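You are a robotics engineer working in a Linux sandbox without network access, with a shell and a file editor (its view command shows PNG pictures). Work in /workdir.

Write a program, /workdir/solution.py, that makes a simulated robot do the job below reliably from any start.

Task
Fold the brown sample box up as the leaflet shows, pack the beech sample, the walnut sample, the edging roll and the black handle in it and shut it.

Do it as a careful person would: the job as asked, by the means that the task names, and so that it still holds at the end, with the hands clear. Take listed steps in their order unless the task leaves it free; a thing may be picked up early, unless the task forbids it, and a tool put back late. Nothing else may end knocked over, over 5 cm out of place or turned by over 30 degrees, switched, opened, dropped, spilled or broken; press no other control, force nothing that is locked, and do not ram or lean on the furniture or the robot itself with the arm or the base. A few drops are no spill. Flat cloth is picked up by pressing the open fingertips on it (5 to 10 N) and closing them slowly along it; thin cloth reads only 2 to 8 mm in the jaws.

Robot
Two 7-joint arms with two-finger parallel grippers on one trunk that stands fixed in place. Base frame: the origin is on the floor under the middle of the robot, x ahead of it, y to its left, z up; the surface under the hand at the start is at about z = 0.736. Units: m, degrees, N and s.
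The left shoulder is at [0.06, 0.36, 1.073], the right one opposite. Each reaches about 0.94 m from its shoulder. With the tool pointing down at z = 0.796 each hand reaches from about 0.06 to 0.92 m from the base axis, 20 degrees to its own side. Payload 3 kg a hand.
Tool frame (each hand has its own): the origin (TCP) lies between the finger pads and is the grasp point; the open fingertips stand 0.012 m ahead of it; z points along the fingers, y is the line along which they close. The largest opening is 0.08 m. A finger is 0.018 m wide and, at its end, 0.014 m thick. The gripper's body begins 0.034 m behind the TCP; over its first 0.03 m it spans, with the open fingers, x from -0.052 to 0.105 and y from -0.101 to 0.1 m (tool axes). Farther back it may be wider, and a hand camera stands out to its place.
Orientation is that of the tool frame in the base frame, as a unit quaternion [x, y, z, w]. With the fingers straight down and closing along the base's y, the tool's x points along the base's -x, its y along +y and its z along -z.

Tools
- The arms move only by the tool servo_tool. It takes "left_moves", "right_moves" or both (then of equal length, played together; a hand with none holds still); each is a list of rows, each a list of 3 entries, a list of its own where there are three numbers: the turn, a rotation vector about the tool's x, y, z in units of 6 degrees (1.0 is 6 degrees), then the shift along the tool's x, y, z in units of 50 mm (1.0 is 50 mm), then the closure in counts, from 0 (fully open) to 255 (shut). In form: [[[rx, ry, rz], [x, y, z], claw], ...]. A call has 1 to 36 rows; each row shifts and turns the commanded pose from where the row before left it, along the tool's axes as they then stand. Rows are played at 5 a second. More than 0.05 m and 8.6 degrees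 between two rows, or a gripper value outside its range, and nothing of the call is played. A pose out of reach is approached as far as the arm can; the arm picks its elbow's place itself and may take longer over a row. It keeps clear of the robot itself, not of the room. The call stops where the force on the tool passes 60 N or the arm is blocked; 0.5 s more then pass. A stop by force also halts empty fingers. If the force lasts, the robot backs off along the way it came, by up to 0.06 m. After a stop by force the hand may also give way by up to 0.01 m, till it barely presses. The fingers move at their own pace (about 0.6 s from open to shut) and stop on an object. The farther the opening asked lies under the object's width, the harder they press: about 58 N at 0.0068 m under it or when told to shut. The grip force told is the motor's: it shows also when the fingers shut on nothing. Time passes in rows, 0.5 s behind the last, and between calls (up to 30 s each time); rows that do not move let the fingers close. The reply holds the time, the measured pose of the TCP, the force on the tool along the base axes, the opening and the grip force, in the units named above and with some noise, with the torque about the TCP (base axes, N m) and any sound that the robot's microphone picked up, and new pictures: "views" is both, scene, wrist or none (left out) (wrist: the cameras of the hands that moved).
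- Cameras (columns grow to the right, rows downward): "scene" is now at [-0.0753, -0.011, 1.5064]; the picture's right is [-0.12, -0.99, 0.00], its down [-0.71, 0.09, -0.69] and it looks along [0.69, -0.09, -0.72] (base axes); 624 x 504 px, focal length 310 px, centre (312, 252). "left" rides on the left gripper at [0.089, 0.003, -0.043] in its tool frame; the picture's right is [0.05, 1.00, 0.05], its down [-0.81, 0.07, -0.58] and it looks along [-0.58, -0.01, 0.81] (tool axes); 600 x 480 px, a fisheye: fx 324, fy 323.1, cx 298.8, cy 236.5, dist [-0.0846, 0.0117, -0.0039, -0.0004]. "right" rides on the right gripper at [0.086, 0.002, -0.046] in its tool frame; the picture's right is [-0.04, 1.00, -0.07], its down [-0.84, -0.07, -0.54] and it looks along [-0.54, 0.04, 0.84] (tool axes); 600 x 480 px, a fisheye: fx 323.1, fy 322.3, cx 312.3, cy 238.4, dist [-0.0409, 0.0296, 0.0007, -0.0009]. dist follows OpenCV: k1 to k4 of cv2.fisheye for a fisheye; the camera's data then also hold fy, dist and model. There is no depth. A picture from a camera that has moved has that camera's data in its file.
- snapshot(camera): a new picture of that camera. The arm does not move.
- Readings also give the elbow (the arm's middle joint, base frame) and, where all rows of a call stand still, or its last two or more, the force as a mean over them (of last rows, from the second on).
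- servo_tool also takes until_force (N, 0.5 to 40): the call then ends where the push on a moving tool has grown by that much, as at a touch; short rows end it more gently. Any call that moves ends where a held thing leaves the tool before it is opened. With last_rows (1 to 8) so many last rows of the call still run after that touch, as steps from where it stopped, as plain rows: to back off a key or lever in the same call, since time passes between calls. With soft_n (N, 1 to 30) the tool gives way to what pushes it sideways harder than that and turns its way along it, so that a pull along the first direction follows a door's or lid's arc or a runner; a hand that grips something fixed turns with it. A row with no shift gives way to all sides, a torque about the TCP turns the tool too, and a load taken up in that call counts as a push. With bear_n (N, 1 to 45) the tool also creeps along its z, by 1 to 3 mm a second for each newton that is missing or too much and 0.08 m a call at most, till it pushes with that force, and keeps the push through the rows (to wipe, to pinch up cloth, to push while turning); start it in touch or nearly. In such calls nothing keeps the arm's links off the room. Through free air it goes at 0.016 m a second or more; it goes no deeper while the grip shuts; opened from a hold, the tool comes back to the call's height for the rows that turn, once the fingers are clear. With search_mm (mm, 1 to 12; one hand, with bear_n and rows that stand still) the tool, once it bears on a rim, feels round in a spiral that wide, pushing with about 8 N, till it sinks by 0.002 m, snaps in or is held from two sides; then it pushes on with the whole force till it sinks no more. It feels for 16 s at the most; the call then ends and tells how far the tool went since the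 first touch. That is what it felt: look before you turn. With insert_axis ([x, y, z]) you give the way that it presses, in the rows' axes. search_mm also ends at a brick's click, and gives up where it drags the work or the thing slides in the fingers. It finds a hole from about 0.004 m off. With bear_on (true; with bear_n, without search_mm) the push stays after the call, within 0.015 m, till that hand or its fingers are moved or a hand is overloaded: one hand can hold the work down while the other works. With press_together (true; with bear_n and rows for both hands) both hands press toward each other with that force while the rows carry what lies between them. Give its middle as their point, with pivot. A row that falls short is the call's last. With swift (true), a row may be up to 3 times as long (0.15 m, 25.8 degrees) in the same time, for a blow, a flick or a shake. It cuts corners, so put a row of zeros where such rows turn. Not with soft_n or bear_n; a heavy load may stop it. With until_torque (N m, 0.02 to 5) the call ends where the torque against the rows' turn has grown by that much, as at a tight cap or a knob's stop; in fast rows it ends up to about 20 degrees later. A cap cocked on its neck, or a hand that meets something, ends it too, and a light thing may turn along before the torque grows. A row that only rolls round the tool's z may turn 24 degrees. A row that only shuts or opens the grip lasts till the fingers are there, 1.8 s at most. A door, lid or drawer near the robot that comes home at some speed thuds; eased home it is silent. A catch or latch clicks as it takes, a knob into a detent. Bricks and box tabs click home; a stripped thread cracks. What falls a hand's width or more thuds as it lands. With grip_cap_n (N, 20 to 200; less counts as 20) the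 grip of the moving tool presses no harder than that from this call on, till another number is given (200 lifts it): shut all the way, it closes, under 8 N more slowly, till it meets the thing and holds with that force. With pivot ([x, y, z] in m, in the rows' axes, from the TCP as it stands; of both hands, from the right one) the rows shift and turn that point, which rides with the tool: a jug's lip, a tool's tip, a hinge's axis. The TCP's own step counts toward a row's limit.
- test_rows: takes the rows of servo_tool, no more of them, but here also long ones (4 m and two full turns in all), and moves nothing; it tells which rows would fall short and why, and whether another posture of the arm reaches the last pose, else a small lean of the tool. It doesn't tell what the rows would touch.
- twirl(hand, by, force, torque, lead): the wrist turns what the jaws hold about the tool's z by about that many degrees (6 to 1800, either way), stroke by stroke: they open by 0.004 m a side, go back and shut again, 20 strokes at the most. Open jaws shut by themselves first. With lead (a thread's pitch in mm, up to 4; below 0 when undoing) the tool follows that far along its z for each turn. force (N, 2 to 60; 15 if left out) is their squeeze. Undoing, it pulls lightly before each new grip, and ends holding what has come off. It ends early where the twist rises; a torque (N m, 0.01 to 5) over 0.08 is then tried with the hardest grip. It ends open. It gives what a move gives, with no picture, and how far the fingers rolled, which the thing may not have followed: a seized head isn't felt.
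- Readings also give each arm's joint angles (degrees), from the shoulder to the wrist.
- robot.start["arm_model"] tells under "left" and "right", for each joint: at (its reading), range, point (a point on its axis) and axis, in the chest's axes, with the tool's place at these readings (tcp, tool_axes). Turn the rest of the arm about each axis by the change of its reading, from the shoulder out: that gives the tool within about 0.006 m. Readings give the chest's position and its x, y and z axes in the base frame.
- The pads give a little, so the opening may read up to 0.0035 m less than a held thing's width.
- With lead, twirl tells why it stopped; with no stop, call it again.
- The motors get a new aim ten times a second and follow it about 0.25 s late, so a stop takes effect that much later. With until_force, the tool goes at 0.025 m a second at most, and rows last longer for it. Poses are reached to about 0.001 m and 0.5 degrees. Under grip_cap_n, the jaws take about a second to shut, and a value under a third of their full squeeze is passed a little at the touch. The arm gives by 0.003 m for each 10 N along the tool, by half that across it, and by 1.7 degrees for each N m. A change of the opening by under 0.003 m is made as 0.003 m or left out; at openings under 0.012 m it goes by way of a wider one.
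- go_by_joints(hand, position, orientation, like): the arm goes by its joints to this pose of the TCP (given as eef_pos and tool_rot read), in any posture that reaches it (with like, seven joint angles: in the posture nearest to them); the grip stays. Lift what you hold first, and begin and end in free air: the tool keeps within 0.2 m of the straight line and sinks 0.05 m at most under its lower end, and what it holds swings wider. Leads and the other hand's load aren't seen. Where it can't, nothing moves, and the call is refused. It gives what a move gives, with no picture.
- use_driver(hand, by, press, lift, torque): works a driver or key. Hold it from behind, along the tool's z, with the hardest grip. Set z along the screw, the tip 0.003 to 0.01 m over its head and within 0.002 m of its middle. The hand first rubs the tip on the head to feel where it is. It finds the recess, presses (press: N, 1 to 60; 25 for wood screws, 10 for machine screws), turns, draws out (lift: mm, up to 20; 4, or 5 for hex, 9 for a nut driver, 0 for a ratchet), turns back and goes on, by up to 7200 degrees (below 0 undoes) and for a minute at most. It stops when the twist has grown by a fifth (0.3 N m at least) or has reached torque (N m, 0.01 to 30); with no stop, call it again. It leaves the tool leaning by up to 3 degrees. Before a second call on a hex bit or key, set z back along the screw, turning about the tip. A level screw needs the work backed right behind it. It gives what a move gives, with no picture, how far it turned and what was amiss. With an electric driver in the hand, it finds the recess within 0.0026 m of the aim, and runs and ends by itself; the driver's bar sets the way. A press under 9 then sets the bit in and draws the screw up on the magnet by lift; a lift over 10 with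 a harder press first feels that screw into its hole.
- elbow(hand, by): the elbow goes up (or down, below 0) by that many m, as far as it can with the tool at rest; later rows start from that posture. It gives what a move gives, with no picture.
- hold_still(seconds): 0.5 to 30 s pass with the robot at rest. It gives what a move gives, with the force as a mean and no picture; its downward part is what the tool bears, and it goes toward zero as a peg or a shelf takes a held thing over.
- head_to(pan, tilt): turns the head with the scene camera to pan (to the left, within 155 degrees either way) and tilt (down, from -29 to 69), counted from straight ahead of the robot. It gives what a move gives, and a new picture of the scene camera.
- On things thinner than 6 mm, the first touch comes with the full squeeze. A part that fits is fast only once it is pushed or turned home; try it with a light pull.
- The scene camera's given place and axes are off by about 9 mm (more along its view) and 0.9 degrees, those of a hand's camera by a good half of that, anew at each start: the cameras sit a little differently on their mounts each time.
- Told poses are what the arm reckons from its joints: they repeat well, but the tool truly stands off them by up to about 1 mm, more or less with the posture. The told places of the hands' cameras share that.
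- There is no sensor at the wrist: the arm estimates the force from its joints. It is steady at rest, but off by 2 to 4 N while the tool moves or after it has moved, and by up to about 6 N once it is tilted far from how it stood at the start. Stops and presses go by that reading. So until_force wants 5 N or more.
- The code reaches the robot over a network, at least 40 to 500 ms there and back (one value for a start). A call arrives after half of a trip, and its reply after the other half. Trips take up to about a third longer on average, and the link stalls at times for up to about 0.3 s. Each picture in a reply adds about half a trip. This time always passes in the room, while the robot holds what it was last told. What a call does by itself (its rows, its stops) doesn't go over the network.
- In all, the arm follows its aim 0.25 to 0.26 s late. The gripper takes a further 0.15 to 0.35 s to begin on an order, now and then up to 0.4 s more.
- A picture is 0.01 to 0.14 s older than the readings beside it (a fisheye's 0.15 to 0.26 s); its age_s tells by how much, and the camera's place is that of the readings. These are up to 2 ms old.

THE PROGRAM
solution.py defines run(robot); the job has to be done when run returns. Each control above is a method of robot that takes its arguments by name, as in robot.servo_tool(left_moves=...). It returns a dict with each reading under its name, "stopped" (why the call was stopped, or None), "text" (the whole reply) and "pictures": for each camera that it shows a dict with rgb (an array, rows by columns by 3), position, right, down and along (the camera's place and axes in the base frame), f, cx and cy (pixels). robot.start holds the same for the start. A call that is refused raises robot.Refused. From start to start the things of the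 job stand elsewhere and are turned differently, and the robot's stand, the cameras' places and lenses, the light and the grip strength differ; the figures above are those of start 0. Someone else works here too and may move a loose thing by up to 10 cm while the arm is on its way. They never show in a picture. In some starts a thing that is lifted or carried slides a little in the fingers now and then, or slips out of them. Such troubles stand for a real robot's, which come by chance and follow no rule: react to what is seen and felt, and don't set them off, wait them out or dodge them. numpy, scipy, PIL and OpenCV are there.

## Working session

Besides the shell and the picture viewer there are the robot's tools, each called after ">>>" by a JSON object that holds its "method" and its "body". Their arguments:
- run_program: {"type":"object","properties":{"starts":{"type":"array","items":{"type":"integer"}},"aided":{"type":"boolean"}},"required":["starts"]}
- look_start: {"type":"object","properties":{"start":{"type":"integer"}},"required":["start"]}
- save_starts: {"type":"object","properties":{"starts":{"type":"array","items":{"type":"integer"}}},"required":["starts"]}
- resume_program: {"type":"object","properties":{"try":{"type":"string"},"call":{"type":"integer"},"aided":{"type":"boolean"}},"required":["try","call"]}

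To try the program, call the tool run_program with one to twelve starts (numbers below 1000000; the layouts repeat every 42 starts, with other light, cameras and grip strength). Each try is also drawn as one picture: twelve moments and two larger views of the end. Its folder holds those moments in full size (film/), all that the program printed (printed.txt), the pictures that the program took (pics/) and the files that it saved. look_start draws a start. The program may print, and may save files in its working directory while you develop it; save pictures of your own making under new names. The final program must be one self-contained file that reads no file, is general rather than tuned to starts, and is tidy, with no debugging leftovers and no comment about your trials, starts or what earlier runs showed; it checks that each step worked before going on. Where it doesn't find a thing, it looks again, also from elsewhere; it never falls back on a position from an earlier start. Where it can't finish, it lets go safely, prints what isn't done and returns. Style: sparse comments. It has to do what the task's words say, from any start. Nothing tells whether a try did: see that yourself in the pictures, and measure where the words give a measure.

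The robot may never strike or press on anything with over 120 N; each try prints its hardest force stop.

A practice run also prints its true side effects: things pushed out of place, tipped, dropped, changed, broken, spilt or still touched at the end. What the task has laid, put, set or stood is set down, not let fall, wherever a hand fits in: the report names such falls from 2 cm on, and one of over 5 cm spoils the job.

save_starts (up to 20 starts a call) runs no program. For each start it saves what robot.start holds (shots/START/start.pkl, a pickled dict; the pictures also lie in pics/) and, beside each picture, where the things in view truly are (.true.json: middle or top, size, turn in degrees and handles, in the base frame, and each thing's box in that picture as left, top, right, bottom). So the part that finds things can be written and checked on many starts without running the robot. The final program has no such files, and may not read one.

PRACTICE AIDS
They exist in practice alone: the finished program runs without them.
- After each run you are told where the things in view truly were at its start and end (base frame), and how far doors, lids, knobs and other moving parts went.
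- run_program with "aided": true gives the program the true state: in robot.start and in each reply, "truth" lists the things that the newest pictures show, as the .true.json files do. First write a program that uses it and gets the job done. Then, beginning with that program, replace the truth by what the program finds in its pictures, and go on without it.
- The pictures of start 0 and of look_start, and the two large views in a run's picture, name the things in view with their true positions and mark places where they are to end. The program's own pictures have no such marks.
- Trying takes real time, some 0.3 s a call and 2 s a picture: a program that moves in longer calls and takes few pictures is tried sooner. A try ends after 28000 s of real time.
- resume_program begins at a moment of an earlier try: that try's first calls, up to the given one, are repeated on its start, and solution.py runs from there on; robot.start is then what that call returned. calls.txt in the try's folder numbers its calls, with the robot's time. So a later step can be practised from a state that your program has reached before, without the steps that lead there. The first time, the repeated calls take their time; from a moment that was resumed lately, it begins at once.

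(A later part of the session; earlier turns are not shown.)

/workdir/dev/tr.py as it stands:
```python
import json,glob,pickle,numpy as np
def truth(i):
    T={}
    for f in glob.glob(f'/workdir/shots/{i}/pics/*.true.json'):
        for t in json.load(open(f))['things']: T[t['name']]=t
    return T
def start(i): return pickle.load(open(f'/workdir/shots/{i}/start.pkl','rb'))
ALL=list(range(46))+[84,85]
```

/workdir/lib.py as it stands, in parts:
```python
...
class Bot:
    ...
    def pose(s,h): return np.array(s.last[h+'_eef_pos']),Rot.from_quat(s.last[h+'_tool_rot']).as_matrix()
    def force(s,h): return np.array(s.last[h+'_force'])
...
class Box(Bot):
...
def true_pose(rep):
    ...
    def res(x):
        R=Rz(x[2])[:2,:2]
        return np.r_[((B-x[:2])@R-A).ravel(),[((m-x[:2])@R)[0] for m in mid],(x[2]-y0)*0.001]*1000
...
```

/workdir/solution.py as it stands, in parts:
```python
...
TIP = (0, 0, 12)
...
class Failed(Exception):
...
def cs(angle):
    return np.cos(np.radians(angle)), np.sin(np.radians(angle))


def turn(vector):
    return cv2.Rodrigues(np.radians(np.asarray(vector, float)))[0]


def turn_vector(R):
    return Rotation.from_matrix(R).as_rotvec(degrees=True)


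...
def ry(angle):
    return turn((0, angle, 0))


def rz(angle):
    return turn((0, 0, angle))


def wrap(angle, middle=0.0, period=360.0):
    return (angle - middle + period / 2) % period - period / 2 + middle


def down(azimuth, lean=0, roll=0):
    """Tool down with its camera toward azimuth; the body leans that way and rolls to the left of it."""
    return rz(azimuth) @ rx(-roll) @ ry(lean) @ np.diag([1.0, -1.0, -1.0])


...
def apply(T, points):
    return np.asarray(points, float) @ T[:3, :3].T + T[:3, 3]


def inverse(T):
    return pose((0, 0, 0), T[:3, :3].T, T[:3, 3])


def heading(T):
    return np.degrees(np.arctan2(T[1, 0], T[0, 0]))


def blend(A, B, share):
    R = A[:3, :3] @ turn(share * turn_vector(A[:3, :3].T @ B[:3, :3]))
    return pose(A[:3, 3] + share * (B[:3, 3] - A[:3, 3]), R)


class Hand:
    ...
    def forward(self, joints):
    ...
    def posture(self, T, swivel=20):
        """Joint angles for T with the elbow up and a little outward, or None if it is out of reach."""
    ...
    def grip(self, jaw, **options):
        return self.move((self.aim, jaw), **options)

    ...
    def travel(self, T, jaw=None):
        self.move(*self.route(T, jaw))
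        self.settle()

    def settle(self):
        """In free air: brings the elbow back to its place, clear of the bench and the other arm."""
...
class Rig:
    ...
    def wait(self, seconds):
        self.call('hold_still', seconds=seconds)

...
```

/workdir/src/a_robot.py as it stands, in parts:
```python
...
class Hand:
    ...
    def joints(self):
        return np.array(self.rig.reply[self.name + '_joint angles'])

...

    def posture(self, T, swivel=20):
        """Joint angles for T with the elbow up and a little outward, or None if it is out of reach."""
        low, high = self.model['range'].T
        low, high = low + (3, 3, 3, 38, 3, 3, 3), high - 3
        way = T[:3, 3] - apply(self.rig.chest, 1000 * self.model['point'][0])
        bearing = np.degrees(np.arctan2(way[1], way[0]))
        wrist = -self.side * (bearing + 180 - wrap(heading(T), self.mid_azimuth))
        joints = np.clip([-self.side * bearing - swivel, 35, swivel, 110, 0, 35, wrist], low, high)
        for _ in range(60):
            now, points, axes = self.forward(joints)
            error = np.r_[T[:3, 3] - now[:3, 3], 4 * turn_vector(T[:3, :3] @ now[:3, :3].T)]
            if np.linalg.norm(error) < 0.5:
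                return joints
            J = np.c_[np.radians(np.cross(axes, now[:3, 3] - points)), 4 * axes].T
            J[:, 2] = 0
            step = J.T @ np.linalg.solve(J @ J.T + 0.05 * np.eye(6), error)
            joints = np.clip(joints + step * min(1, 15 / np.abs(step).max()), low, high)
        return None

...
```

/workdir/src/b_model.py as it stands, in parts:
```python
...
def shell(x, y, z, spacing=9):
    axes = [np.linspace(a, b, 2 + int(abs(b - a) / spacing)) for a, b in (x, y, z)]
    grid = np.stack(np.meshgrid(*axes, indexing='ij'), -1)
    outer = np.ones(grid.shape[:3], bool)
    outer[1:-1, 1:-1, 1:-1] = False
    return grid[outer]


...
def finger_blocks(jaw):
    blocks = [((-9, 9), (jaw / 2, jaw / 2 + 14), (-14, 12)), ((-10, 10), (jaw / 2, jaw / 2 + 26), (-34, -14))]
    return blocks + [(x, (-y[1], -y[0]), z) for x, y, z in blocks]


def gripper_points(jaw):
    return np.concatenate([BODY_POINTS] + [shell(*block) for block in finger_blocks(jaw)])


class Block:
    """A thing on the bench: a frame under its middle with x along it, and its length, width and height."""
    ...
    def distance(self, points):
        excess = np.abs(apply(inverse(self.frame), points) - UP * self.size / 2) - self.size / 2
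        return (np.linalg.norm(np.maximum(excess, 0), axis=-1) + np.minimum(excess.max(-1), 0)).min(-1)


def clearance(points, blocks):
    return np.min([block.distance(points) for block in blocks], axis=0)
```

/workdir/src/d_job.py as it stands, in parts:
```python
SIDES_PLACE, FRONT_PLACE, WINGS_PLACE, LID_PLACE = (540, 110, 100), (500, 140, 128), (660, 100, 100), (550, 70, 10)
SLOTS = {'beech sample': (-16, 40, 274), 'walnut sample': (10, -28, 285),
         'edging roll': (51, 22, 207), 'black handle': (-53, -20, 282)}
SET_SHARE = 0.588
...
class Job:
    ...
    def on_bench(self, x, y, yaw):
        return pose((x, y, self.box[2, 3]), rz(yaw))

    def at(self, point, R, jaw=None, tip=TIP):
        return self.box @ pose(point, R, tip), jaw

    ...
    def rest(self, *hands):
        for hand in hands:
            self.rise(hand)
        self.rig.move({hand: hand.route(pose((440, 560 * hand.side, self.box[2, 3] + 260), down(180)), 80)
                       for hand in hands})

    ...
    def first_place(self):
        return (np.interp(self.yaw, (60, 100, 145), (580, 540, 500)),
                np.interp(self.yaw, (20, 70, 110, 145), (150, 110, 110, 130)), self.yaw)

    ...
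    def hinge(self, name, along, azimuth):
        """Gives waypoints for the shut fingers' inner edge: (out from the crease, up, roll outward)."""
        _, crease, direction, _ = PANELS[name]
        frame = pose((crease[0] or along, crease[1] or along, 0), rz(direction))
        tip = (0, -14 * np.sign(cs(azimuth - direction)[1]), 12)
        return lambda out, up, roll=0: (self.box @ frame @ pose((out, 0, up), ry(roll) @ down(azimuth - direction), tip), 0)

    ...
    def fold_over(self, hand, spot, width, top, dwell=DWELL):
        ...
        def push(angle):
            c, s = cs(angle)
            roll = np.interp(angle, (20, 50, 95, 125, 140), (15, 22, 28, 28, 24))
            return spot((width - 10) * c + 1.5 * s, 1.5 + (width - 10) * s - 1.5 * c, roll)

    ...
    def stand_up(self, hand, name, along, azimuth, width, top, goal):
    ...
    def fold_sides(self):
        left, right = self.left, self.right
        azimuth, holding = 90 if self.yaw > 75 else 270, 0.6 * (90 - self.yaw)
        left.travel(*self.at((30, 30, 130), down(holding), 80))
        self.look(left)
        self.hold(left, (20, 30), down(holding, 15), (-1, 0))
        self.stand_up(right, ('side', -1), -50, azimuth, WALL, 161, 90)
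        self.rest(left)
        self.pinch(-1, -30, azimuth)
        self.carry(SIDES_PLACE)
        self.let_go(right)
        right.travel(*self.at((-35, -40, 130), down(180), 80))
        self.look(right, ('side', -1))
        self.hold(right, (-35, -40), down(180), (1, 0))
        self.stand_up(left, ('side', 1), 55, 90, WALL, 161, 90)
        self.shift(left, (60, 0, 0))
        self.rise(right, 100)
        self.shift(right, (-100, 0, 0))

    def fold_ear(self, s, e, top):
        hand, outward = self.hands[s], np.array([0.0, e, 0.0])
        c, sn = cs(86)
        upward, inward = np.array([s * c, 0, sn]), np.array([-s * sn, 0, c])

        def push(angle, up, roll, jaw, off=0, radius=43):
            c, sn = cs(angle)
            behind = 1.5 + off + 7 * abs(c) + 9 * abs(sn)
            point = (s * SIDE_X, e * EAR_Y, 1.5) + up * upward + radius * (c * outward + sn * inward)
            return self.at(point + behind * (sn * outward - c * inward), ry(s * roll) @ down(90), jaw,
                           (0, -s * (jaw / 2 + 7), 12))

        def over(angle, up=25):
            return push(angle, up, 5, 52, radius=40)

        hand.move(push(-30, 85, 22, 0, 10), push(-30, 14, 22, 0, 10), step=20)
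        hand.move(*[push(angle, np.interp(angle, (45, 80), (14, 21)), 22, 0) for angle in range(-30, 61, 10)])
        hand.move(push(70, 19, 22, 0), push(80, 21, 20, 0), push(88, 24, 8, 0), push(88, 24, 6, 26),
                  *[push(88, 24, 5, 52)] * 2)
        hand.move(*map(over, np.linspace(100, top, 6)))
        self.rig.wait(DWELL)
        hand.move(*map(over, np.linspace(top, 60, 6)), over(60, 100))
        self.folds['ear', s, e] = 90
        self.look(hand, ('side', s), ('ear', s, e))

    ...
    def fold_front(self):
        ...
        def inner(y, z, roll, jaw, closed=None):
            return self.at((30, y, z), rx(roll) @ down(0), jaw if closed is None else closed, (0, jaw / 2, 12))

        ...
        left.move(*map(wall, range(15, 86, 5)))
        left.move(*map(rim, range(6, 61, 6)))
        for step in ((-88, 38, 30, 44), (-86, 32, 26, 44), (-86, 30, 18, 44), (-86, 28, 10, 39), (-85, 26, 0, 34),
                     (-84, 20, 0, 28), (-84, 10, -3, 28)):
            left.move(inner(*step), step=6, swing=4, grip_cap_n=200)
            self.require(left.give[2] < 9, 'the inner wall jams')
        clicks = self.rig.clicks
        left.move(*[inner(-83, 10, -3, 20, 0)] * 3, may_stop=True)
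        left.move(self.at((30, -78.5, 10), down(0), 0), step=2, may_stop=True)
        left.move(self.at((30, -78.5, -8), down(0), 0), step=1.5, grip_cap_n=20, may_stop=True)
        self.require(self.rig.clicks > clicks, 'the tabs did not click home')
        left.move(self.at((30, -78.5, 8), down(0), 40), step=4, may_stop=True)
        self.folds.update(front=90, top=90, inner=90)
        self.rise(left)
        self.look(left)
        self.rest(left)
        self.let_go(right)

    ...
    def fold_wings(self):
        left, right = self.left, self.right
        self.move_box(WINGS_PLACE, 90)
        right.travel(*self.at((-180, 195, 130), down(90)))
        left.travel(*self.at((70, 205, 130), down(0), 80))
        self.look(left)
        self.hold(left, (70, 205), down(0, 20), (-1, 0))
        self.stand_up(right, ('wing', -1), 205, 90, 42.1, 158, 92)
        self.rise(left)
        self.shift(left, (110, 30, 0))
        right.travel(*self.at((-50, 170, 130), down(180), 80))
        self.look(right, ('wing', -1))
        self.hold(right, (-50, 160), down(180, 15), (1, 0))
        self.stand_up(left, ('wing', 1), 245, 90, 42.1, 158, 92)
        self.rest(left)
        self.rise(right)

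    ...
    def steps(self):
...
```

```bash
cd /workdir; python3 - <<'E'
s=open('src/d_job.py').read()
s=s.replace("""        left.move(self.at((30, -78.5, 10), down(0), 0), step=2, may_stop=True)
        left.move(self.at((30, -78.5, -8), down(0), 0), step=1.5, grip_cap_n=20, may_stop=True)
        self.require(self.rig.clicks > clicks, 'the tabs did not click home')
        left.move(self.at((30, -78.5, 8), down(0), 40), step=4, may_stop=True)
""","""        left.move(*[inner(-83, 10, 0, jaw, 0) for jaw in (14, 14, 14, 10, 10)], may_stop=True)
        left.move(*[inner(-83, 10, 0, 10, 0)] * 3, grip_cap_n=20, may_stop=True)
        for z in (0, -4, -7, -10):
            left.move(inner(-83, z, 0, 10, 0), step=1.5, may_stop=True)
            if left.force[2] > 38:
                break
        left.grip(40, may_stop=True)
        self.require(self.rig.clicks > clicks, 'the tabs did not click home')
""")
open('src/d_job.py','w').write(s)
import sys; sys.path.insert(0,'dev')
from tr import *
print(truth(4)['leaflet'],truth(4)['black handle'],truth(4)['edging roll'],truth(4)['beech sample'])
E
cat > src/z_dev.py <<'E'


# ---------------------------------------------------------------- development only
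import os, pickle, time, glob, traceback, sys
from scipy.spatial import cKDTree
sys.path.insert(0,'/workdir'); sys.path.insert(0,'/workdir/dev')
from lib import true_pose
np.set_printoptions(precision=1,suppress=True,linewidth=200)
LOG=['log.txt']
def log(*a):
    with open(LOG[0],'a') as f: print(*a,file=f)
TN={'right side':('side',1),'left side':('side',-1),'right front ear':('ear',1,-1),'left front ear':('ear',-1,-1),'right back ear':('ear',1,1),'left back ear':('ear',-1,1),'front wall':'front','wall top':'top','inner wall':'inner','back wall':'back','lid':'lid','right lid wing':('wing',1),'left lid wing':('wing',-1),'lid flap':'flap'}
def short(k): return k if isinstance(k,str) else k[0]+''.join('+' if v>0 else '-' for v in k[1:])
def true_item(t,z):
    s=1000*np.array(t['size']); s=(s[1],s[2],s[0]) if 'handle' in t['name'] else (s[1],s[0],s[2])
    return Block(pose((*(1000*np.array(t['centre'][:2])),z),rz(t['yaw']+90)),s)
def stand_block(x,y,yaw,z): return Block(pose((x,y,z),rz(yaw)@ry(27),(-100,0,0)),(200,420,297))
def true_stand(t,z):
    yaw=t['yaw']+90; c,s=cs(yaw); return stand_block(1000*t['centre'][0]-96*c,1000*t['centre'][1]-96*s,yaw,z)
def arm_balls(h,q):
    T,P,A=h.forward(q); f=A[4]*np.sign(A[4]@(P[4]-P[3])); z=T[:3,2]
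    side=A[5]*np.sign(A[5]@np.cross(P[6]-P[5],z))*-h.side
    seg=lambda a,b,r:np.c_[np.linspace(a,b,6),np.full(6,r)]
    G=apply(T,gripper_points(h.jaw))[::3]
    return np.r_[seg(P[3]-A[3]*60,P[3]+A[3]*60,60),seg(P[4]-f*310,P[4]-f*210,60),seg(P[4]-f*200+side*60,P[4]+side*85,35),seg(P[5]-side*10,P[5]+side*70,50),seg(P[6]-z*150,P[6]-z*20,47)]
NARROW=np.concatenate([shell(*b) for b in BODY[:3]+BRACKET])
def gpts(j): return np.concatenate([NARROW]+[shell(*b) for b in finger_blocks(j)])
class DevRig(Rig):
    def __init__(s,robot):
        super().__init__(robot); s.n=0; s.T={}; s.seen={}; s.old={}; s.worst={}; s.note(robot.start); s.job=None; s.trace=[]
    def note(s,rep):
        for t in rep.get('truth') or []: s.T[t['name']]=t; s.seen[t['name']]=s.n
        if rep.get('truth'): s.trep=rep
    def true_folds(s): return {v:s.T['brown sample box '+k]['now'] for k,v in TN.items() if s.seen.get('brown sample box '+k)==s.n}
    def call(s,tool,**kw):
        s.n+=1; rep=super().call(tool,**kw); s.note(rep)
        for l in rep['text'].split('\n'):
            if 'out of reach' in l and 'short by' in l: log('  !',s.n,l[:10],l[58:170])
            if 'heard' in l: log('  !',s.n,l[:100])
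        if rep.get('stopped'): log('  !',s.n,'STOP',rep['stopped'][:120])
        if s.job:
            j=s.job; R=j.box[:3,:3].T; out='%d %s %s t%.0f'%(s.n,[f.name for f in traceback.extract_stack() if f.name not in('call','move','shift','grip','wait','<lambda>')][-1],tool[:5],s.reply['time_s'])
            def ch(k,v,tol):
                if k in s.old and np.max(np.abs(np.array(v)-s.old[k]))<tol: return False
                s.old[k]=np.array(v); return True
            out+=''.join(' %s=%.0f'%(short(k),v) for k,v in s.true_folds().items() if ch(k,v,1.5))
            if s.seen.get('brown sample box')==s.n:
                t=s.T['brown sample box']; v=[*apply(inverse(j.box),1000*np.array(t['centre'])),wrap(t['yaw']-j.yaw),t['tilt']]
                if ch('box',v,1.5): out+=' box %.0f %.0f %.0f y%.0f t%.0f'%tuple(v)
            for h in (s.left,s.right):
                if ch(h.name+'e',R@h.give,1.2): out+=' %s:e %.1f %.1f %.1f'%(h.name[0],*(R@h.give))
                if ch(h.name+'F',R@h.force,4): out+=' %s:F %.0f %.0f %.0f'%(h.name[0],*(R@h.force))
                if ch(h.name+'g',h.gap,0.4) and abs(h.gap-h.jaw)>1.8: out+=' %s:g%.1f'%(h.name[0],h.gap)
            with open(LOG[0].replace('log','trace'),'a') as f: print(out,file=f)
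            a,b=arm_balls(s.left,s.left.joints),arm_balls(s.right,s.right.joints)
            s.low('arms',(np.linalg.norm(a[:,None,:3]-b[None,:,:3],axis=2)-a[:,3:]-b[:,3]).min())
            for h in (s.left,s.right): s.low('elbow',(h.forward(h.joints)[1][3][2]-j.box[2,3])/5)
        return rep
    def low(s,k,v):
        if v<s.worst.get(k,(1e9,))[0]: s.worst[k]=(round(float(v)),s.n)
    def move(s,paths,**kw):
        if s.job:
            cur={h:(h.aim,h.jaw) for h in (s.left,s.right)}
            for i in range(max(map(len,paths.values()))):
                new=dict(cur)
                for h,p in paths.items(): w=p[min(i,len(p)-1)]; new[h]=(w[0],cur[h][1] if w[1] is None else w[1])
                n=1+int(max(np.linalg.norm(new[h][0][:3,3]-cur[h][0][:3,3])+2*np.linalg.norm(turn_vector((inverse(new[h][0])@cur[h][0])[:3,:3])) for h in cur)/40)
                for t in np.linspace(0,1,n+1)[1:]:
                    G=[apply(blend(cur[h][0],new[h][0],t),gpts(new[h][1])[::2]) for h in cur]
                    if np.linalg.norm(G[0].mean(0)-G[1].mean(0))<300: s.low('grips',cKDTree(G[0]).query(G[1],distance_upper_bound=40)[0].min().clip(0,99))
                    for g in G:
                        s.low('body',g[:len(NARROW)//2,2].min()-s.job.box[2,3])
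                        if s.job.stand: s.low('stand',s.job.stand.distance(g))
                        if s.job.items and 'pack' not in s.job.stage and 'room' not in s.job.stage and 'shut' not in s.job.stage: s.low('items',clearance(g,s.job.items.values()))
                cur=new
        return super().move(paths,**kw)
RealRig=Rig; Rig=DevRig
class TruthJob(Job):
    stage=''
    def record(s,kind,hand,*info):
        rig=s.rig; rep=rig.call('snapshot',camera=hand.name if hand else 'scene'); pic=rep['pictures'][hand.name if hand else 'scene']
        pic=dict(pic,rgb=cv2.imencode('.png',pic['rgb'])[1])
        os.makedirs('looks',exist_ok=True)
        pickle.dump(dict(kind=kind,stage=s.stage,hand=hand and hand.name,info=info,pic=pic,poses={h.name:(h.pose,h.gap) for h in (s.left,s.right)},box=s.box,folds=dict(s.folds),truth=rep.get('truth'),T=rig.T),open('looks/%03d.pkl'%rig.n,'wb'))
        return rep
    def set_box(s,rep):
        x=true_pose(rep)
        if x is None: log('  ! box not in view',s.rig.n); return
        new=s.on_bench(1000*x[0],1000*x[1],x[2]); d=inverse(s.box)@new; s.box=new
        if np.hypot(*d[:2,3])>4 or abs(heading(d))>2: log('  ',s.rig.n,'box moved',d[:2,3],round(heading(d),1))
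    def look(s,hand,*panels):
        s.set_box(s.record('look',hand,*panels)); f=s.rig.true_folds(); s.folds.update(f)
        if panels: s.res+=['%s=%.0f'%(short(k),f.get(k,-999)) for k in panels]
    def find_item(s,name):
        s.record('item',s.right,name); old=s.items[name]; s.items[name]=true_item(s.rig.T[name],s.box[2,3])
        d=np.linalg.norm(old.place-s.items[name].place)
        if d>6: log('  ',s.rig.n,name,'moved %.0f'%d)
    def survey(s):
        L,R=s.left,s.right
        s.rest(L,R); L.settle(); R.settle(); s.rig.call('head_to',pan=3,tilt=48); rep=s.record('scene',None)
        s.box[2,3]=1000*s.rig.T['brown sample box']['foot_top_z'][0]+1; s.set_box(rep); z=s.box[2,3]
        c=np.minimum(apply(s.box,(0,60,190)),(640,1e3,2e3))
        for az in (200,50):
            L.travel(pose(c,down(az),TIP),80); s.record('blank',L)
        L.travel(*s.at((0,30,130),down(180-s.yaw))); s.look(L); s.touch(L,(0,30),down(180-s.yaw)); log('  z',round(s.box[2,3]-z+1,1)); s.rest(L)
        for x,y,az in ((540,-180,180),(700,-150,180),(620,0,280)):
            R.travel(pose((x,y,z+200),down(az),TIP),80); s.record('survey',R)
        s.items={n:true_item(s.rig.T[n],s.box[2,3]) for n in SLOTS}; s.stand=true_stand(s.rig.T['leaflet'],z)
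def run(robot,cls=None,until=None):
    job=(cls or DEVJOB)(robot); rig=job.rig; rig.job=job; first=0; t0=time.time(); st=robot.start
    key=lambda r:np.r_[r['left_eef_pos'],r['right_eef_pos'],r['time_s']/1000]
    if st['time_s']>1:
        d,f=min(((pickle.load(open(f,'rb')),f) for f in glob.glob('/workdir/runs/*/ck_*.pkl')),key=lambda x:np.linalg.norm(x[0]['key']-key(st)))
        log('resumed',f); first=d['step']; rig.n=d['n']; rig.T=d['T']; rig.clicks=d['clicks']
        job.__dict__.update(d['job']); job.items={k:Block(*v) for k,v in d['items'].items()}; job.stand=Block(*d['stand'])
        for h in (job.left,job.right): h.aim,h.jaw,h.mount=d[h.name]
    for i,(name,step) in enumerate(job.steps()):
        if i<first: continue
        if i>(until or UNTIL): break
        job.stage=name; job.res=[]; rig.worst={}; err=None
        try: step()
        except Failed as e: err=e
        except Exception: err=traceback.format_exc()
        lim=dict(arms=45,grips=15,body=24,stand=20,items=10,elbow=60)
        log(i,name[-14:],'c%d t%.0f'%(rig.n+1,rig.reply['time_s']),*job.res,*['%s%s'%(k,v) for k,v in rig.worst.items() if v[0]<lim[k]])
        if err:
            log('FAILED',err)
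            for c in ('scene','left','right'): rig.call('snapshot',camera=c)
            break
        rig.wait(0.5)
        if LOG[0]=='log.txt': pickle.dump(dict(key=key(rig.reply),step=i+1,n=rig.n,T=rig.T,clicks=rig.clicks,job={k:v for k,v in job.__dict__.items() if k not in('rig','left','right','hands','items','stand')},items={k:(v.frame,v.size) for k,v in job.items.items()},stand=(job.stand.frame,job.stand.size),**{h.name:(h.aim,h.jaw,h.mount) for h in (job.left,job.right)}),open('ck_%d.pkl'%i,'wb'))
    log('real %.0f'%(time.time()-t0))
DEVJOB=TruthJob; UNTIL=99
E
cat > dev/build <<'E'
#!/bin/bash
# build [extra python line]
cd /workdir; cat src/[a-y]_*.py src/z_dev.py > solution.py; echo "$1" >> solution.py; python3 -c "import ast;ast.parse(open('solution.py').read())"
E
chmod +x dev/build
cat > dev/dry.py <<'E'
import sys,os; sys.path.insert(0,'/workdir'); sys.path.insert(0,'/workdir/dev')
from solution import *
import solution as S, tr
class Fake:
    class Refused(Exception): pass
    def __init__(s,i): s.start=tr.start(i); s.i=i; s.r=dict(s.start,text='',stopped=None); s.rig=None
    def hold_still(s,seconds): s.r['time_s']+=seconds; return dict(s.r)
    def snapshot(s,camera): return dict(s.r)
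    def go_by_joints(s,**k): return dict(s.r)
    def servo_tool(s,**k):
        for h in (s.rig.left,s.rig.right):
            rows=k.get(h.name+'_moves'); T=h.pose
            if not rows: continue
            for r,t,c in rows:
                assert np.linalg.norm(t)<=1 and np.linalg.norm(r)<=8.6/6
                T=T@pose(np.array(t)*50,turn(np.array(r)*6))
            q=h.posture(T); n=len(rows)
            if q is None: log('  ! no ik',s.rig.n,h.name,T[:3,3],round(heading(T)))
            else: s.r[h.name+'_joint angles']=q
            s.r[h.name+'_eef_pos']=T[:3,3]/1000; s.r[h.name+'_tool_rot']=Rotation.from_matrix(T[:3,:3]).as_quat(); s.r[h.name+'_finger_gap']=0.08*(1-c/255)
        s.r['time_s']+=0.7+0.2*n
        return dict(s.r)
class DryJob(Job):
    stage=''
    def __init__(s,r): super().__init__(r); r.rig=s.rig
    def require(s,ok,msg):
        if not ok and ('reached' in msg or 'room' in msg): raise Failed(msg)
    def look(s,*a,**k): pass
    def find_item(s,name): pass
    def touch(s,hand,spot,R,jaw=30): hand.move(s.at((*spot,60),R,jaw),s.at((*spot,3),R,jaw,(9 if R[2,0]<-.05 else 0,0,12)))
    def hold(s,hand,spot,R,*a,**k): s.touch(hand,spot,R)
    def lever(s,hand,name,spot,width,squeeze): hand.move(spot(width+10,60),spot(width+10,0),spot(width,0),spot(width*.67,width*.74,7),spot(width+6,12,8)); return True
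    def pick(s,name,leans=(0,)):
        g=super().pick(name,leans)
        if any(leans): s.res.append('%s:%.0f'%(name[:3],np.degrees(np.arcsin(-g[2,0]))))
        return g
    def survey(s):
        T=tr.truth(s.rig.robot.i); b=T['brown sample box']; z=1000*b['foot_top_z'][0]
        s.box=pose((1000*b['centre'][0],1000*b['centre'][1],z),rz(b['yaw'])); s.rest(s.left,s.right)
        s.items={n:true_item(T[n],z) for n in SLOTS}
        s.stand=stand_block(*pickle.load(open('/workdir/dev/stands.pkl','rb'))[s.rig.robot.i],z) if os.path.exists('/workdir/dev/stands.pkl') else stand_block(840,330,0,z)
        s.right.travel(pose((620,0,z+200),down(280),TIP))
if __name__=='__main__':
    LOG[0]='/tmp/log.txt'
    for f in ('/tmp/log.txt','/tmp/trace.txt'): open(f,'w')
    for i in eval(sys.argv[1]):
        log('== start',i); run(Fake(i),DryJob,int(sys.argv[2]))
    print(open(LOG[0]).read())
E
dev/build; python3 dev/dry.py "[40]" 99;  python3 dev/dry.py "[15,5,11,33,36,28]" 3 | grep -v "^[02] \|real"
```

```text
{'name': 'leaflet', 'centre': [0.927, 0.231, 0.868], 'size': [0.42, 0.193, 0.265], 'yaw': -86.0, 'tilt': 0, 'foot_top_z': [0.735, 1.0], 'box': [144, 253, 542, 495]} {'name': 'black handle', 'centre': [0.851, -0.031, 0.741], 'size': [0.011, 0.075, 0.019], 'yaw': -106.0, 'tilt': 90, 'foot_top_z': [0.735, 0.746], 'box': [152, 259, 167, 302]} {'name': 'edging roll', 'centre': [0.759, -0.167, 0.744], 'size': [0.046, 0.046, 0.018], 'yaw': 74.0, 'tilt': 0, 'foot_top_z': [0.735, 0.753], 'box': [57, 214, 85, 247]} {'name': 'beech sample', 'centre': [0.639, -0.237, 0.744], 'size': [0.048, 0.064, 0.018], 'yaw': 51.0, 'tilt': 0, 'foot_top_z': [0.735, 0.753], 'box': [6, 134, 40, 193]}
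== start 40
0 ing the things c3 t7
1 making room c5 t11
2 cing the blank c11 t23
3 ding the sides c41 t93 body(11, 18) arms(2, 35) grips(4, 35)
4 lding the ears c90 t197 body(15, 69) arms(37, 58)
5 the front wall c123 t249 body(20, 99) grips(8, 109)
6  the lid wings c155 t321 body(10, 136) arms(1, 137)
7 g the lid flap c174 t359
8  the back wall c189 t393
9 e beech sample c201 t413
10  walnut sample c213 t432
11 he edging roll c225 t454
12 e black handle c237 t474
13 utting the box c264 t525 body(15, 244)
real 3

== start 15
1 making room c16 t25 edg:-0
3 ding the sides c52 t112 body(15, 46) arms(-25, 31) grips(4, 46)
== start 5
1 making room c5 t11
3 ding the sides c41 t93 body(11, 18) arms(1, 34) grips(2, 20)
== start 11
1 making room c26 t39 bee:-0 bla:-0
3 ding the sides c62 t121 body(15, 56) arms(1, 55) grips(4, 56)
== start 33
1 making room c26 t39 edg:-0 bla:12
3 ding the sides c62 t122 body(15, 56) arms(1, 55) grips(4, 56)
== start 36
1 making room c26 t39 edg:-0 bla:-0
3 ding the sides c62 t123 body(15, 56) arms(1, 55) grips(4, 56)
== start 28
1 making room c26 t41 bee:12 bla:12
3 ding the sides c62 t122 body(11, 39) arms(2, 55) grips(1, 41)
```

```bash
cd /workdir; sed -i 's/roll = np.interp(angle, (20, 50, 95, 125, 140), (15, 22, 28, 28, 24))/roll = np.interp(angle, (20, 50, 95, 125, 160), (14, 22, 26, 24, 17))/' src/d_job.py; dev/build; cat > dev/opt.py <<'E'
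import sys; sys.path.insert(0,'/workdir/dev')
from dry import *
LOG[0]='/tmp/log.txt'
j=DryJob(Fake(40)); j.box=pose((0,0,738))
def worker(name,along,az,w,top):
    spot=j.hinge(name,along,az); out=[spot(w,0)[0],spot(w*.67,w*.74,7)[0],spot(35,110)[0]]
    for a in (95,top):
        c,s=cs(a); out.append(spot((w-10)*c,2+(w-10)*s,np.interp(a,(20,50,95,125,160),(14,22,26,24,17)))[0])
    return out
def prep(h,Ts,jaw,sw):
    qs=[h.posture(T,sw) for T in Ts]
    if any(q is None for q in qs): return None
    G=np.concatenate([apply(T,gpts(jaw)[::3]) for T in Ts])
    return np.concatenate([arm_balls(h,q) for q in qs]),G,cKDTree(G),min(q[3] for q in qs)
def clear(A,B):
    a,b=A[0],B[0]
    arms=(np.linalg.norm(a[:,None,:3]-b[None,:,:3],axis=2)-a[:,3:]-b[:,3]).min()
    ag=min((A[2].query(b[:,:3])[0]-b[:,3]).min(),(B[2].query(a[:,:3])[0]-a[:,3]).min())
    return arms,ag,A[2].query(B[1],distance_upper_bound=60)[0].min().clip(0,60)
def search(place,wh,hh,name,alongs,azs,w,top,spots,sw=20,n=3,leans=(-25,0,15),hazs=range(0,360,30)):
    j.box=j.on_bench(*place); W={(al,az):prep(wh,worker(name,al,az,w,top),0,sw) for al in alongs for az in azs}; res=[]
    for sp in spots:
        for az in hazs:
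            for l in leans:
                H=prep(hh,[j.at((*sp,3),down(az,l),30,(9*np.sign(l),0,12))[0]],30,sw)
                if H is None or H[3]<55: continue
                for k,A in W.items():
                    if A is not None: c=clear(A,H); res.append((round(min(c[0]-20,c[1]-10,c[2])),k,sp,az,l,np.round(c).tolist()))
    res.sort(reverse=True); print(place,name,'sw',sw)
    for r in res[:n]: print('   ',*r)
if __name__=='__main__':
  for sw in (20,35):
    search(SIDES_PLACE,j.left,j.right,('side',1),(-55,55),(90,),WALL,161,[(-45,-45),(-45,45),(-20,-50),(-20,50)],sw)
    search(WINGS_PLACE,j.right,j.left,('wing',-1),(195,245),(90,270),42.1,158,[(65,160),(65,205),(65,255)],sw)
    search(WINGS_PLACE,j.left,j.right,('wing',1),(195,245),(90,),42.1,158,[(-50,160),(-50,255)],sw)
  for yaw in (-29,0,30,60,90,120,146):
    j.box=j.on_bench(0,0,yaw)
    search(j.first_place(),j.right,j.left,('side',-1),(-55,55),(90,270),WALL,161,[(55,-50),(55,50),(20,50)],20,2)
E
time python3 dev/opt.py
```

```text
(540, 110, 100) ('side', 1) sw 20
    35 (-55, 90) (-45, 45) 150 15 [58.0, 61.0, 35.0]
    27 (-55, 90) (-45, 45) 120 15 [47.0, 65.0, 35.0]
    27 (-55, 90) (-45, 45) 0 -25 [47.0, 61.0, 27.0]
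(660, 100, 100) ('wing', -1) sw 20
    35 (245, 90) (65, 160) 300 15 [55.0, 47.0, 43.0]
    35 (245, 90) (65, 160) 180 -25 [70.0, 45.0, 40.0]
    31 (245, 90) (65, 160) 90 -25 [70.0, 46.0, 31.0]
(660, 100, 100) ('wing', 1) sw 20
    13 (195, 90) (-50, 255) 150 15 [38.0, 37.0, 13.0]
    12 (195, 90) (-50, 255) 270 -25 [38.0, 49.0, 12.0]
    11 (195, 90) (-50, 255) 180 15 [39.0, 33.0, 11.0]
(540, 110, 100) ('side', 1) sw 35
    35 (-55, 90) (-45, 45) 150 15 [109.0, 61.0, 35.0]
    35 (-55, 90) (-45, 45) 120 15 [98.0, 65.0, 35.0]
    30 (-55, 90) (-45, 45) 150 0 [64.0, 40.0, 30.0]
(660, 100, 100) ('wing', -1) sw 35
    43 (245, 90) (65, 160) 300 15 [106.0, 65.0, 43.0]
    39 (245, 90) (65, 160) 330 15 [121.0, 65.0, 39.0]
    34 (245, 90) (65, 160) 0 15 [119.0, 59.0, 34.0]
(660, 100, 100) ('wing', 1) sw 35
    35 (245, 90) (-50, 160) 240 15 [68.0, 56.0, 35.0]
    31 (245, 90) (-50, 160) 0 -25 [97.0, 57.0, 31.0]
    28 (245, 90) (-50, 160) 210 15 [86.0, 55.0, 28.0]
(np.float64(580.0), np.float64(150.0), np.float64(-29.0)) ('side', -1) sw 20
    13 (-55, 270) (55, 50) 270 -25 [33.0, 41.0, 24.0]
    13 (-55, 90) (55, 50) 270 -25 [33.0, 44.0, 17.0]
(np.float64(580.0), np.float64(150.0), np.float64(0.0)) ('side', -1) sw 20
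    35 (-55, 270) (55, 50) 180 -25 [69.0, 45.0, 36.0]
    28 (-55, 270) (55, 50) 210 -25 [88.0, 60.0, 28.0]
(np.float64(580.0), np.float64(142.0), np.float64(30.0)) ('side', -1) sw 20
    47 (-55, 270) (55, 50) 60 15 [67.0, 62.0, 53.0]
    45 (-55, 270) (55, 50) 30 15 [74.0, 58.0, 45.0]
(np.float64(580.0), np.float64(118.0), np.float64(60.0)) ('side', -1) sw 20
    53 (-55, 270) (55, 50) 60 15 [88.0, 74.0, 53.0]
    46 (-55, 90) (55, 50) 60 15 [88.0, 74.0, 46.0]
(np.float64(550.0), np.float64(110.0), np.float64(90.0)) ('side', -1) sw 20
    53 (-55, 270) (55, 50) 60 15 [92.0, 74.0, 53.0]
    46 (-55, 90) (55, 50) 60 15 [92.0, 74.0, 46.0]
(np.float64(522.2222222222222), np.float64(115.71428571428571), np.float64(120.0)) ('side', -1) sw 20
    51 (55, 90) (55, -50) 300 15 [73.0, 61.0, 53.0]
    45 (-55, 270) (55, 50) 30 15 [66.0, 71.0, 45.0]
(np.float64(500.0), np.float64(130.0), np.float64(146.0)) ('side', -1) sw 20
    39 (55, 90) (55, -50) 300 0 [83.0, 49.0, 40.0]
    37 (55, 90) (55, -50) 270 15 [57.0, 71.0, 40.0]
real	0m8.910s
user	0m9.076s
sys	0m0.028s
```

```bash
cd /workdir; cat > /tmp/o2.py <<'E'
import sys; sys.path.insert(0,'/workdir/dev')
from opt import *
def ev(place,wh,hh,name,al,az,w,top,sp,haz,l,sw=35):
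    j.box=j.on_bench(*place); A=prep(wh,worker(name,al,az,w,top),0,sw); H=prep(hh,[j.at((*sp,3),down(haz,l),30,(9*np.sign(l),0,12))[0]],70,sw)
    return 'none' if A is None or H is None else '%d/%d/%d'%clear(A,H)+'(%d,%d)'%(A[3],H[3])
for yaw in (-29,-15,0,30,60,80,100,120,146):
    j.box=j.on_bench(0,0,yaw); p=j.first_place()
    print(yaw,*[ev(p,j.right,j.left,('side',-1),-50,90 if yaw>75 else 270,WALL,161,(55,25),h,18) for h in (-40,-20,0,20,40)])
print('side+',*[ev(SIDES_PLACE,j.left,j.right,('side',1),50,90,WALL,161,(-35,-35),h,l) for h in (180,200,220) for l in (0,10)])
print('side+',*[ev(SIDES_PLACE,j.left,j.right,('side',1),-50,90,WALL,161,(-35,35),h,l) for h in (180,160,140) for l in (0,10)])
print('pinch',*[ev(SIDES_PLACE,j.left,j.right,('side',1),a,90,WALL,161,(-86,y),h,0) for a,y,h in ((45,-45,90),(45,-45,270),(-45,45,90),(-35,35,90))])
print('wing-',*[ev(WINGS_PLACE,j.right,j.left,('wing',-1),a,90,42.1,158,(68,y),h,18) for a,y in ((205,205),(240,190)) for h in (-20,0,20)])
print('wing+',*[ev(WINGS_PLACE,j.left,j.right,('wing',1),245,90,42.1,158,(x,y),h,15) for x,y in ((-50,160),(-45,175)) for h in (180,200,220)])
for sw in (0,20,35):
    print(sw,[max(d for d in range(600,950,5) if j.right.posture(pose((60+d*.95,-360+d*.31,745),down(az,l),TIP),sw) is not None) for az,l in ((198,0),(198,12),(288,0),(108,0),(378,0),(378,-35))])
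E
python3 /tmp/o2.py
```

```text
-29 -30/-17/3(95,96) -19/-2/4(95,93) -7/7/25(95,92) 2/12/24(95,92) 9/11/30(95,95)
-15 2/-19/3(101,95) 15/-4/4(101,93) 27/6/25(101,93) 36/12/24(101,95) 42/14/30(101,98)
0 30/-11/3(105,96) 44/3/4(105,96) 53/14/25(105,97) 57/21/24(105,100) 54/25/30(105,104)
30 60/26/3(107,102) 71/38/4(107,104) 78/47/25(107,107) 82/52/24(107,111) 81/55/30(107,116)
60 95/31/3(105,112) 103/40/4(105,115) 109/47/25(105,119) 111/52/24(105,123) 110/55/30(105,126)
80 95/30/3(104,123) 103/40/5(104,127) 109/47/21(104,131) 111/52/22(104,132) 110/55/26(104,129)
100 95/30/3(98,134) 103/40/5(98,138) 108/47/21(98,137) 111/52/22(98,133) 110/55/26(98,131)
120 92/30/3(88,143) none 95/47/21(88,135) 91/52/22(88,134) 83/55/26(88,135)
146 57/30/3(66,150) 63/39/5(66,149) 65/47/21(66,137) 63/52/22(66,139) none
side+ none none none none none none
side+ 50/23/3(128,105) 78/29/3(128,109) 50/23/9(128,105) 80/32/13(128,109) 50/23/13(128,105) 80/35/12(128,109)
pinch none none 100/56/36(128,113) 96/44/17(130,111)
wing- 109/45/11(128,146) 79/46/13(128,147) 71/45/10(128,148) 113/52/24(133,144) none 113/46/17(133,135)
wing+ 106/48/21(146,117) 93/53/26(146,115) 79/55/31(146,112) 95/34/15(146,120) 94/39/11(146,118) 78/41/19(146,115)
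0 [790, 830, 790, 790, 790, 880]
20 [790, 830, 790, 790, 790, 875]
35 [790, 825, 790, 785, 785, 875]
```

```bash
cd /workdir; python3 - <<'E'
s=open('src/a_robot.py').read()
s=s.replace("def posture(self, T, swivel=20):","def posture(self, T):")
s=s.replace("""        bearing = np.degrees(np.arctan2(way[1], way[0]))
""","""        bearing = np.degrees(np.arctan2(way[1], way[0]))
        swivel = np.interp(np.hypot(*way[:2]), (400, 580), (15, 35))
""")
open('src/a_robot.py','w').write(s)
s=open('src/d_job.py').read()
s=s.replace("""        azimuth, holding = 90 if self.yaw > 75 else 270, 0.6 * (90 - self.yaw)
        left.travel(*self.at((30, 30, 130), down(holding), 80))
        self.look(left)
        self.hold(left, (20, 30), down(holding, 15), (-1, 0))
""","""        azimuth, spot = 90 if self.yaw > 75 else 270, (55, np.interp(self.yaw, (-20, 20), (55, 22)))
        left.travel(*self.at((*spot, 130), down(30), 80))
        self.look(left)
        self.hold(left, spot, down(30, 17), (-1, 0))
""")
s=s.replace("""        right.travel(*self.at((-35, -40, 130), down(180), 80))
        self.look(right, ('side', -1))
        self.hold(right, (-35, -40), down(180), (1, 0))
        self.stand_up(left, ('side', 1), 55, 90, WALL, 161, 90)
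""","""        right.travel(*self.at((-40, 35, 130), down(150), 80))
        self.look(right, ('side', -1))
        self.hold(right, (-40, 35), down(150), (1, 0))
        self.stand_up(left, ('side', 1), -52, 90, WALL, 161, 90)
""")
s=s.replace("""        right.travel(*self.at((-180, 195, 130), down(90)))
        left.travel(*self.at((70, 205, 130), down(0), 80))
        self.look(left)
        self.hold(left, (70, 205), down(0, 20), (-1, 0))
        self.stand_up(right, ('wing', -1), 205, 90, 42.1, 158, 92)
""","""        right.travel(*self.at((-180, 220, 130), down(90)))
        left.travel(*self.at((68, 200, 130), down(0), 80))
        self.look(left)
        self.hold(left, (68, 200), down(0, 18), (-1, 0))
        self.stand_up(right, ('wing', -1), 235, 90, 42.1, 158, 92)
""")
open('src/d_job.py','w').write(s)
s=open('src/z_dev.py').read()
s=s.replace("""s.low('elbow',(h.forward(h.joints)[1][3][2]-j.box[2,3])/5)""","""s.low('elbow',(h.forward(h.joints)[1][3][2]-j.box[2,3])/5); s.low('q5',-abs(h.joints[4]))""")
s=s.replace("elbow=60)","elbow=50,q5=-100)").replace("body=24","body=20")
open('src/z_dev.py','w').write(s)
E
dev/build; python3 dev/dry.py "[40]" 99;  python3 dev/dry.py "[15,3,5,11,33,36,28]" 3 | grep -v "^[012] \|real"
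```

```text
== start 40
0 ing the things c3 t7
1 making room c5 t11
2 cing the blank c11 t23
3 ding the sides c41 t91
4 lding the ears c90 t195 body(15, 69)
5 the front wall c123 t247 grips(8, 109)
6  the lid wings c155 t319 arms(30, 136) q5(-103, 150) grips(14, 149)
7 g the lid flap c174 t358
8  the back wall c189 t392
9 e beech sample c201 t412
10  walnut sample c213 t431
11 he edging roll c225 t452
12 e black handle c237 t473
13 utting the box c264 t523 body(15, 244)
real 3

== start 15
3 ding the sides c52 t116 arms(23, 31)
== start 3
3 ding the sides c52 t116 arms(40, 44)
== start 5
3 ding the sides c41 t90 arms(40, 33) q5(-102, 13)
== start 11
3 ding the sides c62 t122 arms(41, 54)
== start 33
3 ding the sides c62 t122 arms(40, 54)
== start 36
3 ding the sides c62 t123 arms(42, 54)
== start 28
3 ding the sides c62 t119 q5(-109, 34)
```

```bash
cd /workdir; python3 - <<'E'
s=open('src/d_job.py').read()
s=s.replace("""        hand.move(push(-30, 85, 22, 0, 10), push(-30, 14, 22, 0, 10), step=20)
        hand.move(*[push(angle, np.interp(angle, (45, 80), (14, 21)), 22, 0) for angle in range(-30, 61, 10)])
        hand.move(push(70, 19, 22, 0), push(80, 21, 20, 0), push(88, 24, 8, 0), push(88, 24, 6, 26),
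                  *[push(88, 24, 5, 52)] * 2)
""","""        hand.move(push(-30, 85, 19, 0, 10), push(-30, 21, 19, 0, 10), step=20)
        hand.move(*[push(angle, 21, 19, 0) for angle in range(-30, 81, 10)])
        hand.move(push(88, 24, 8, 0), push(88, 24, 6, 26), *[push(88, 24, 5, 52)] * 2)
""")
open('src/d_job.py','w').write(s)
E
dev/build
```

```text
(no output)
```

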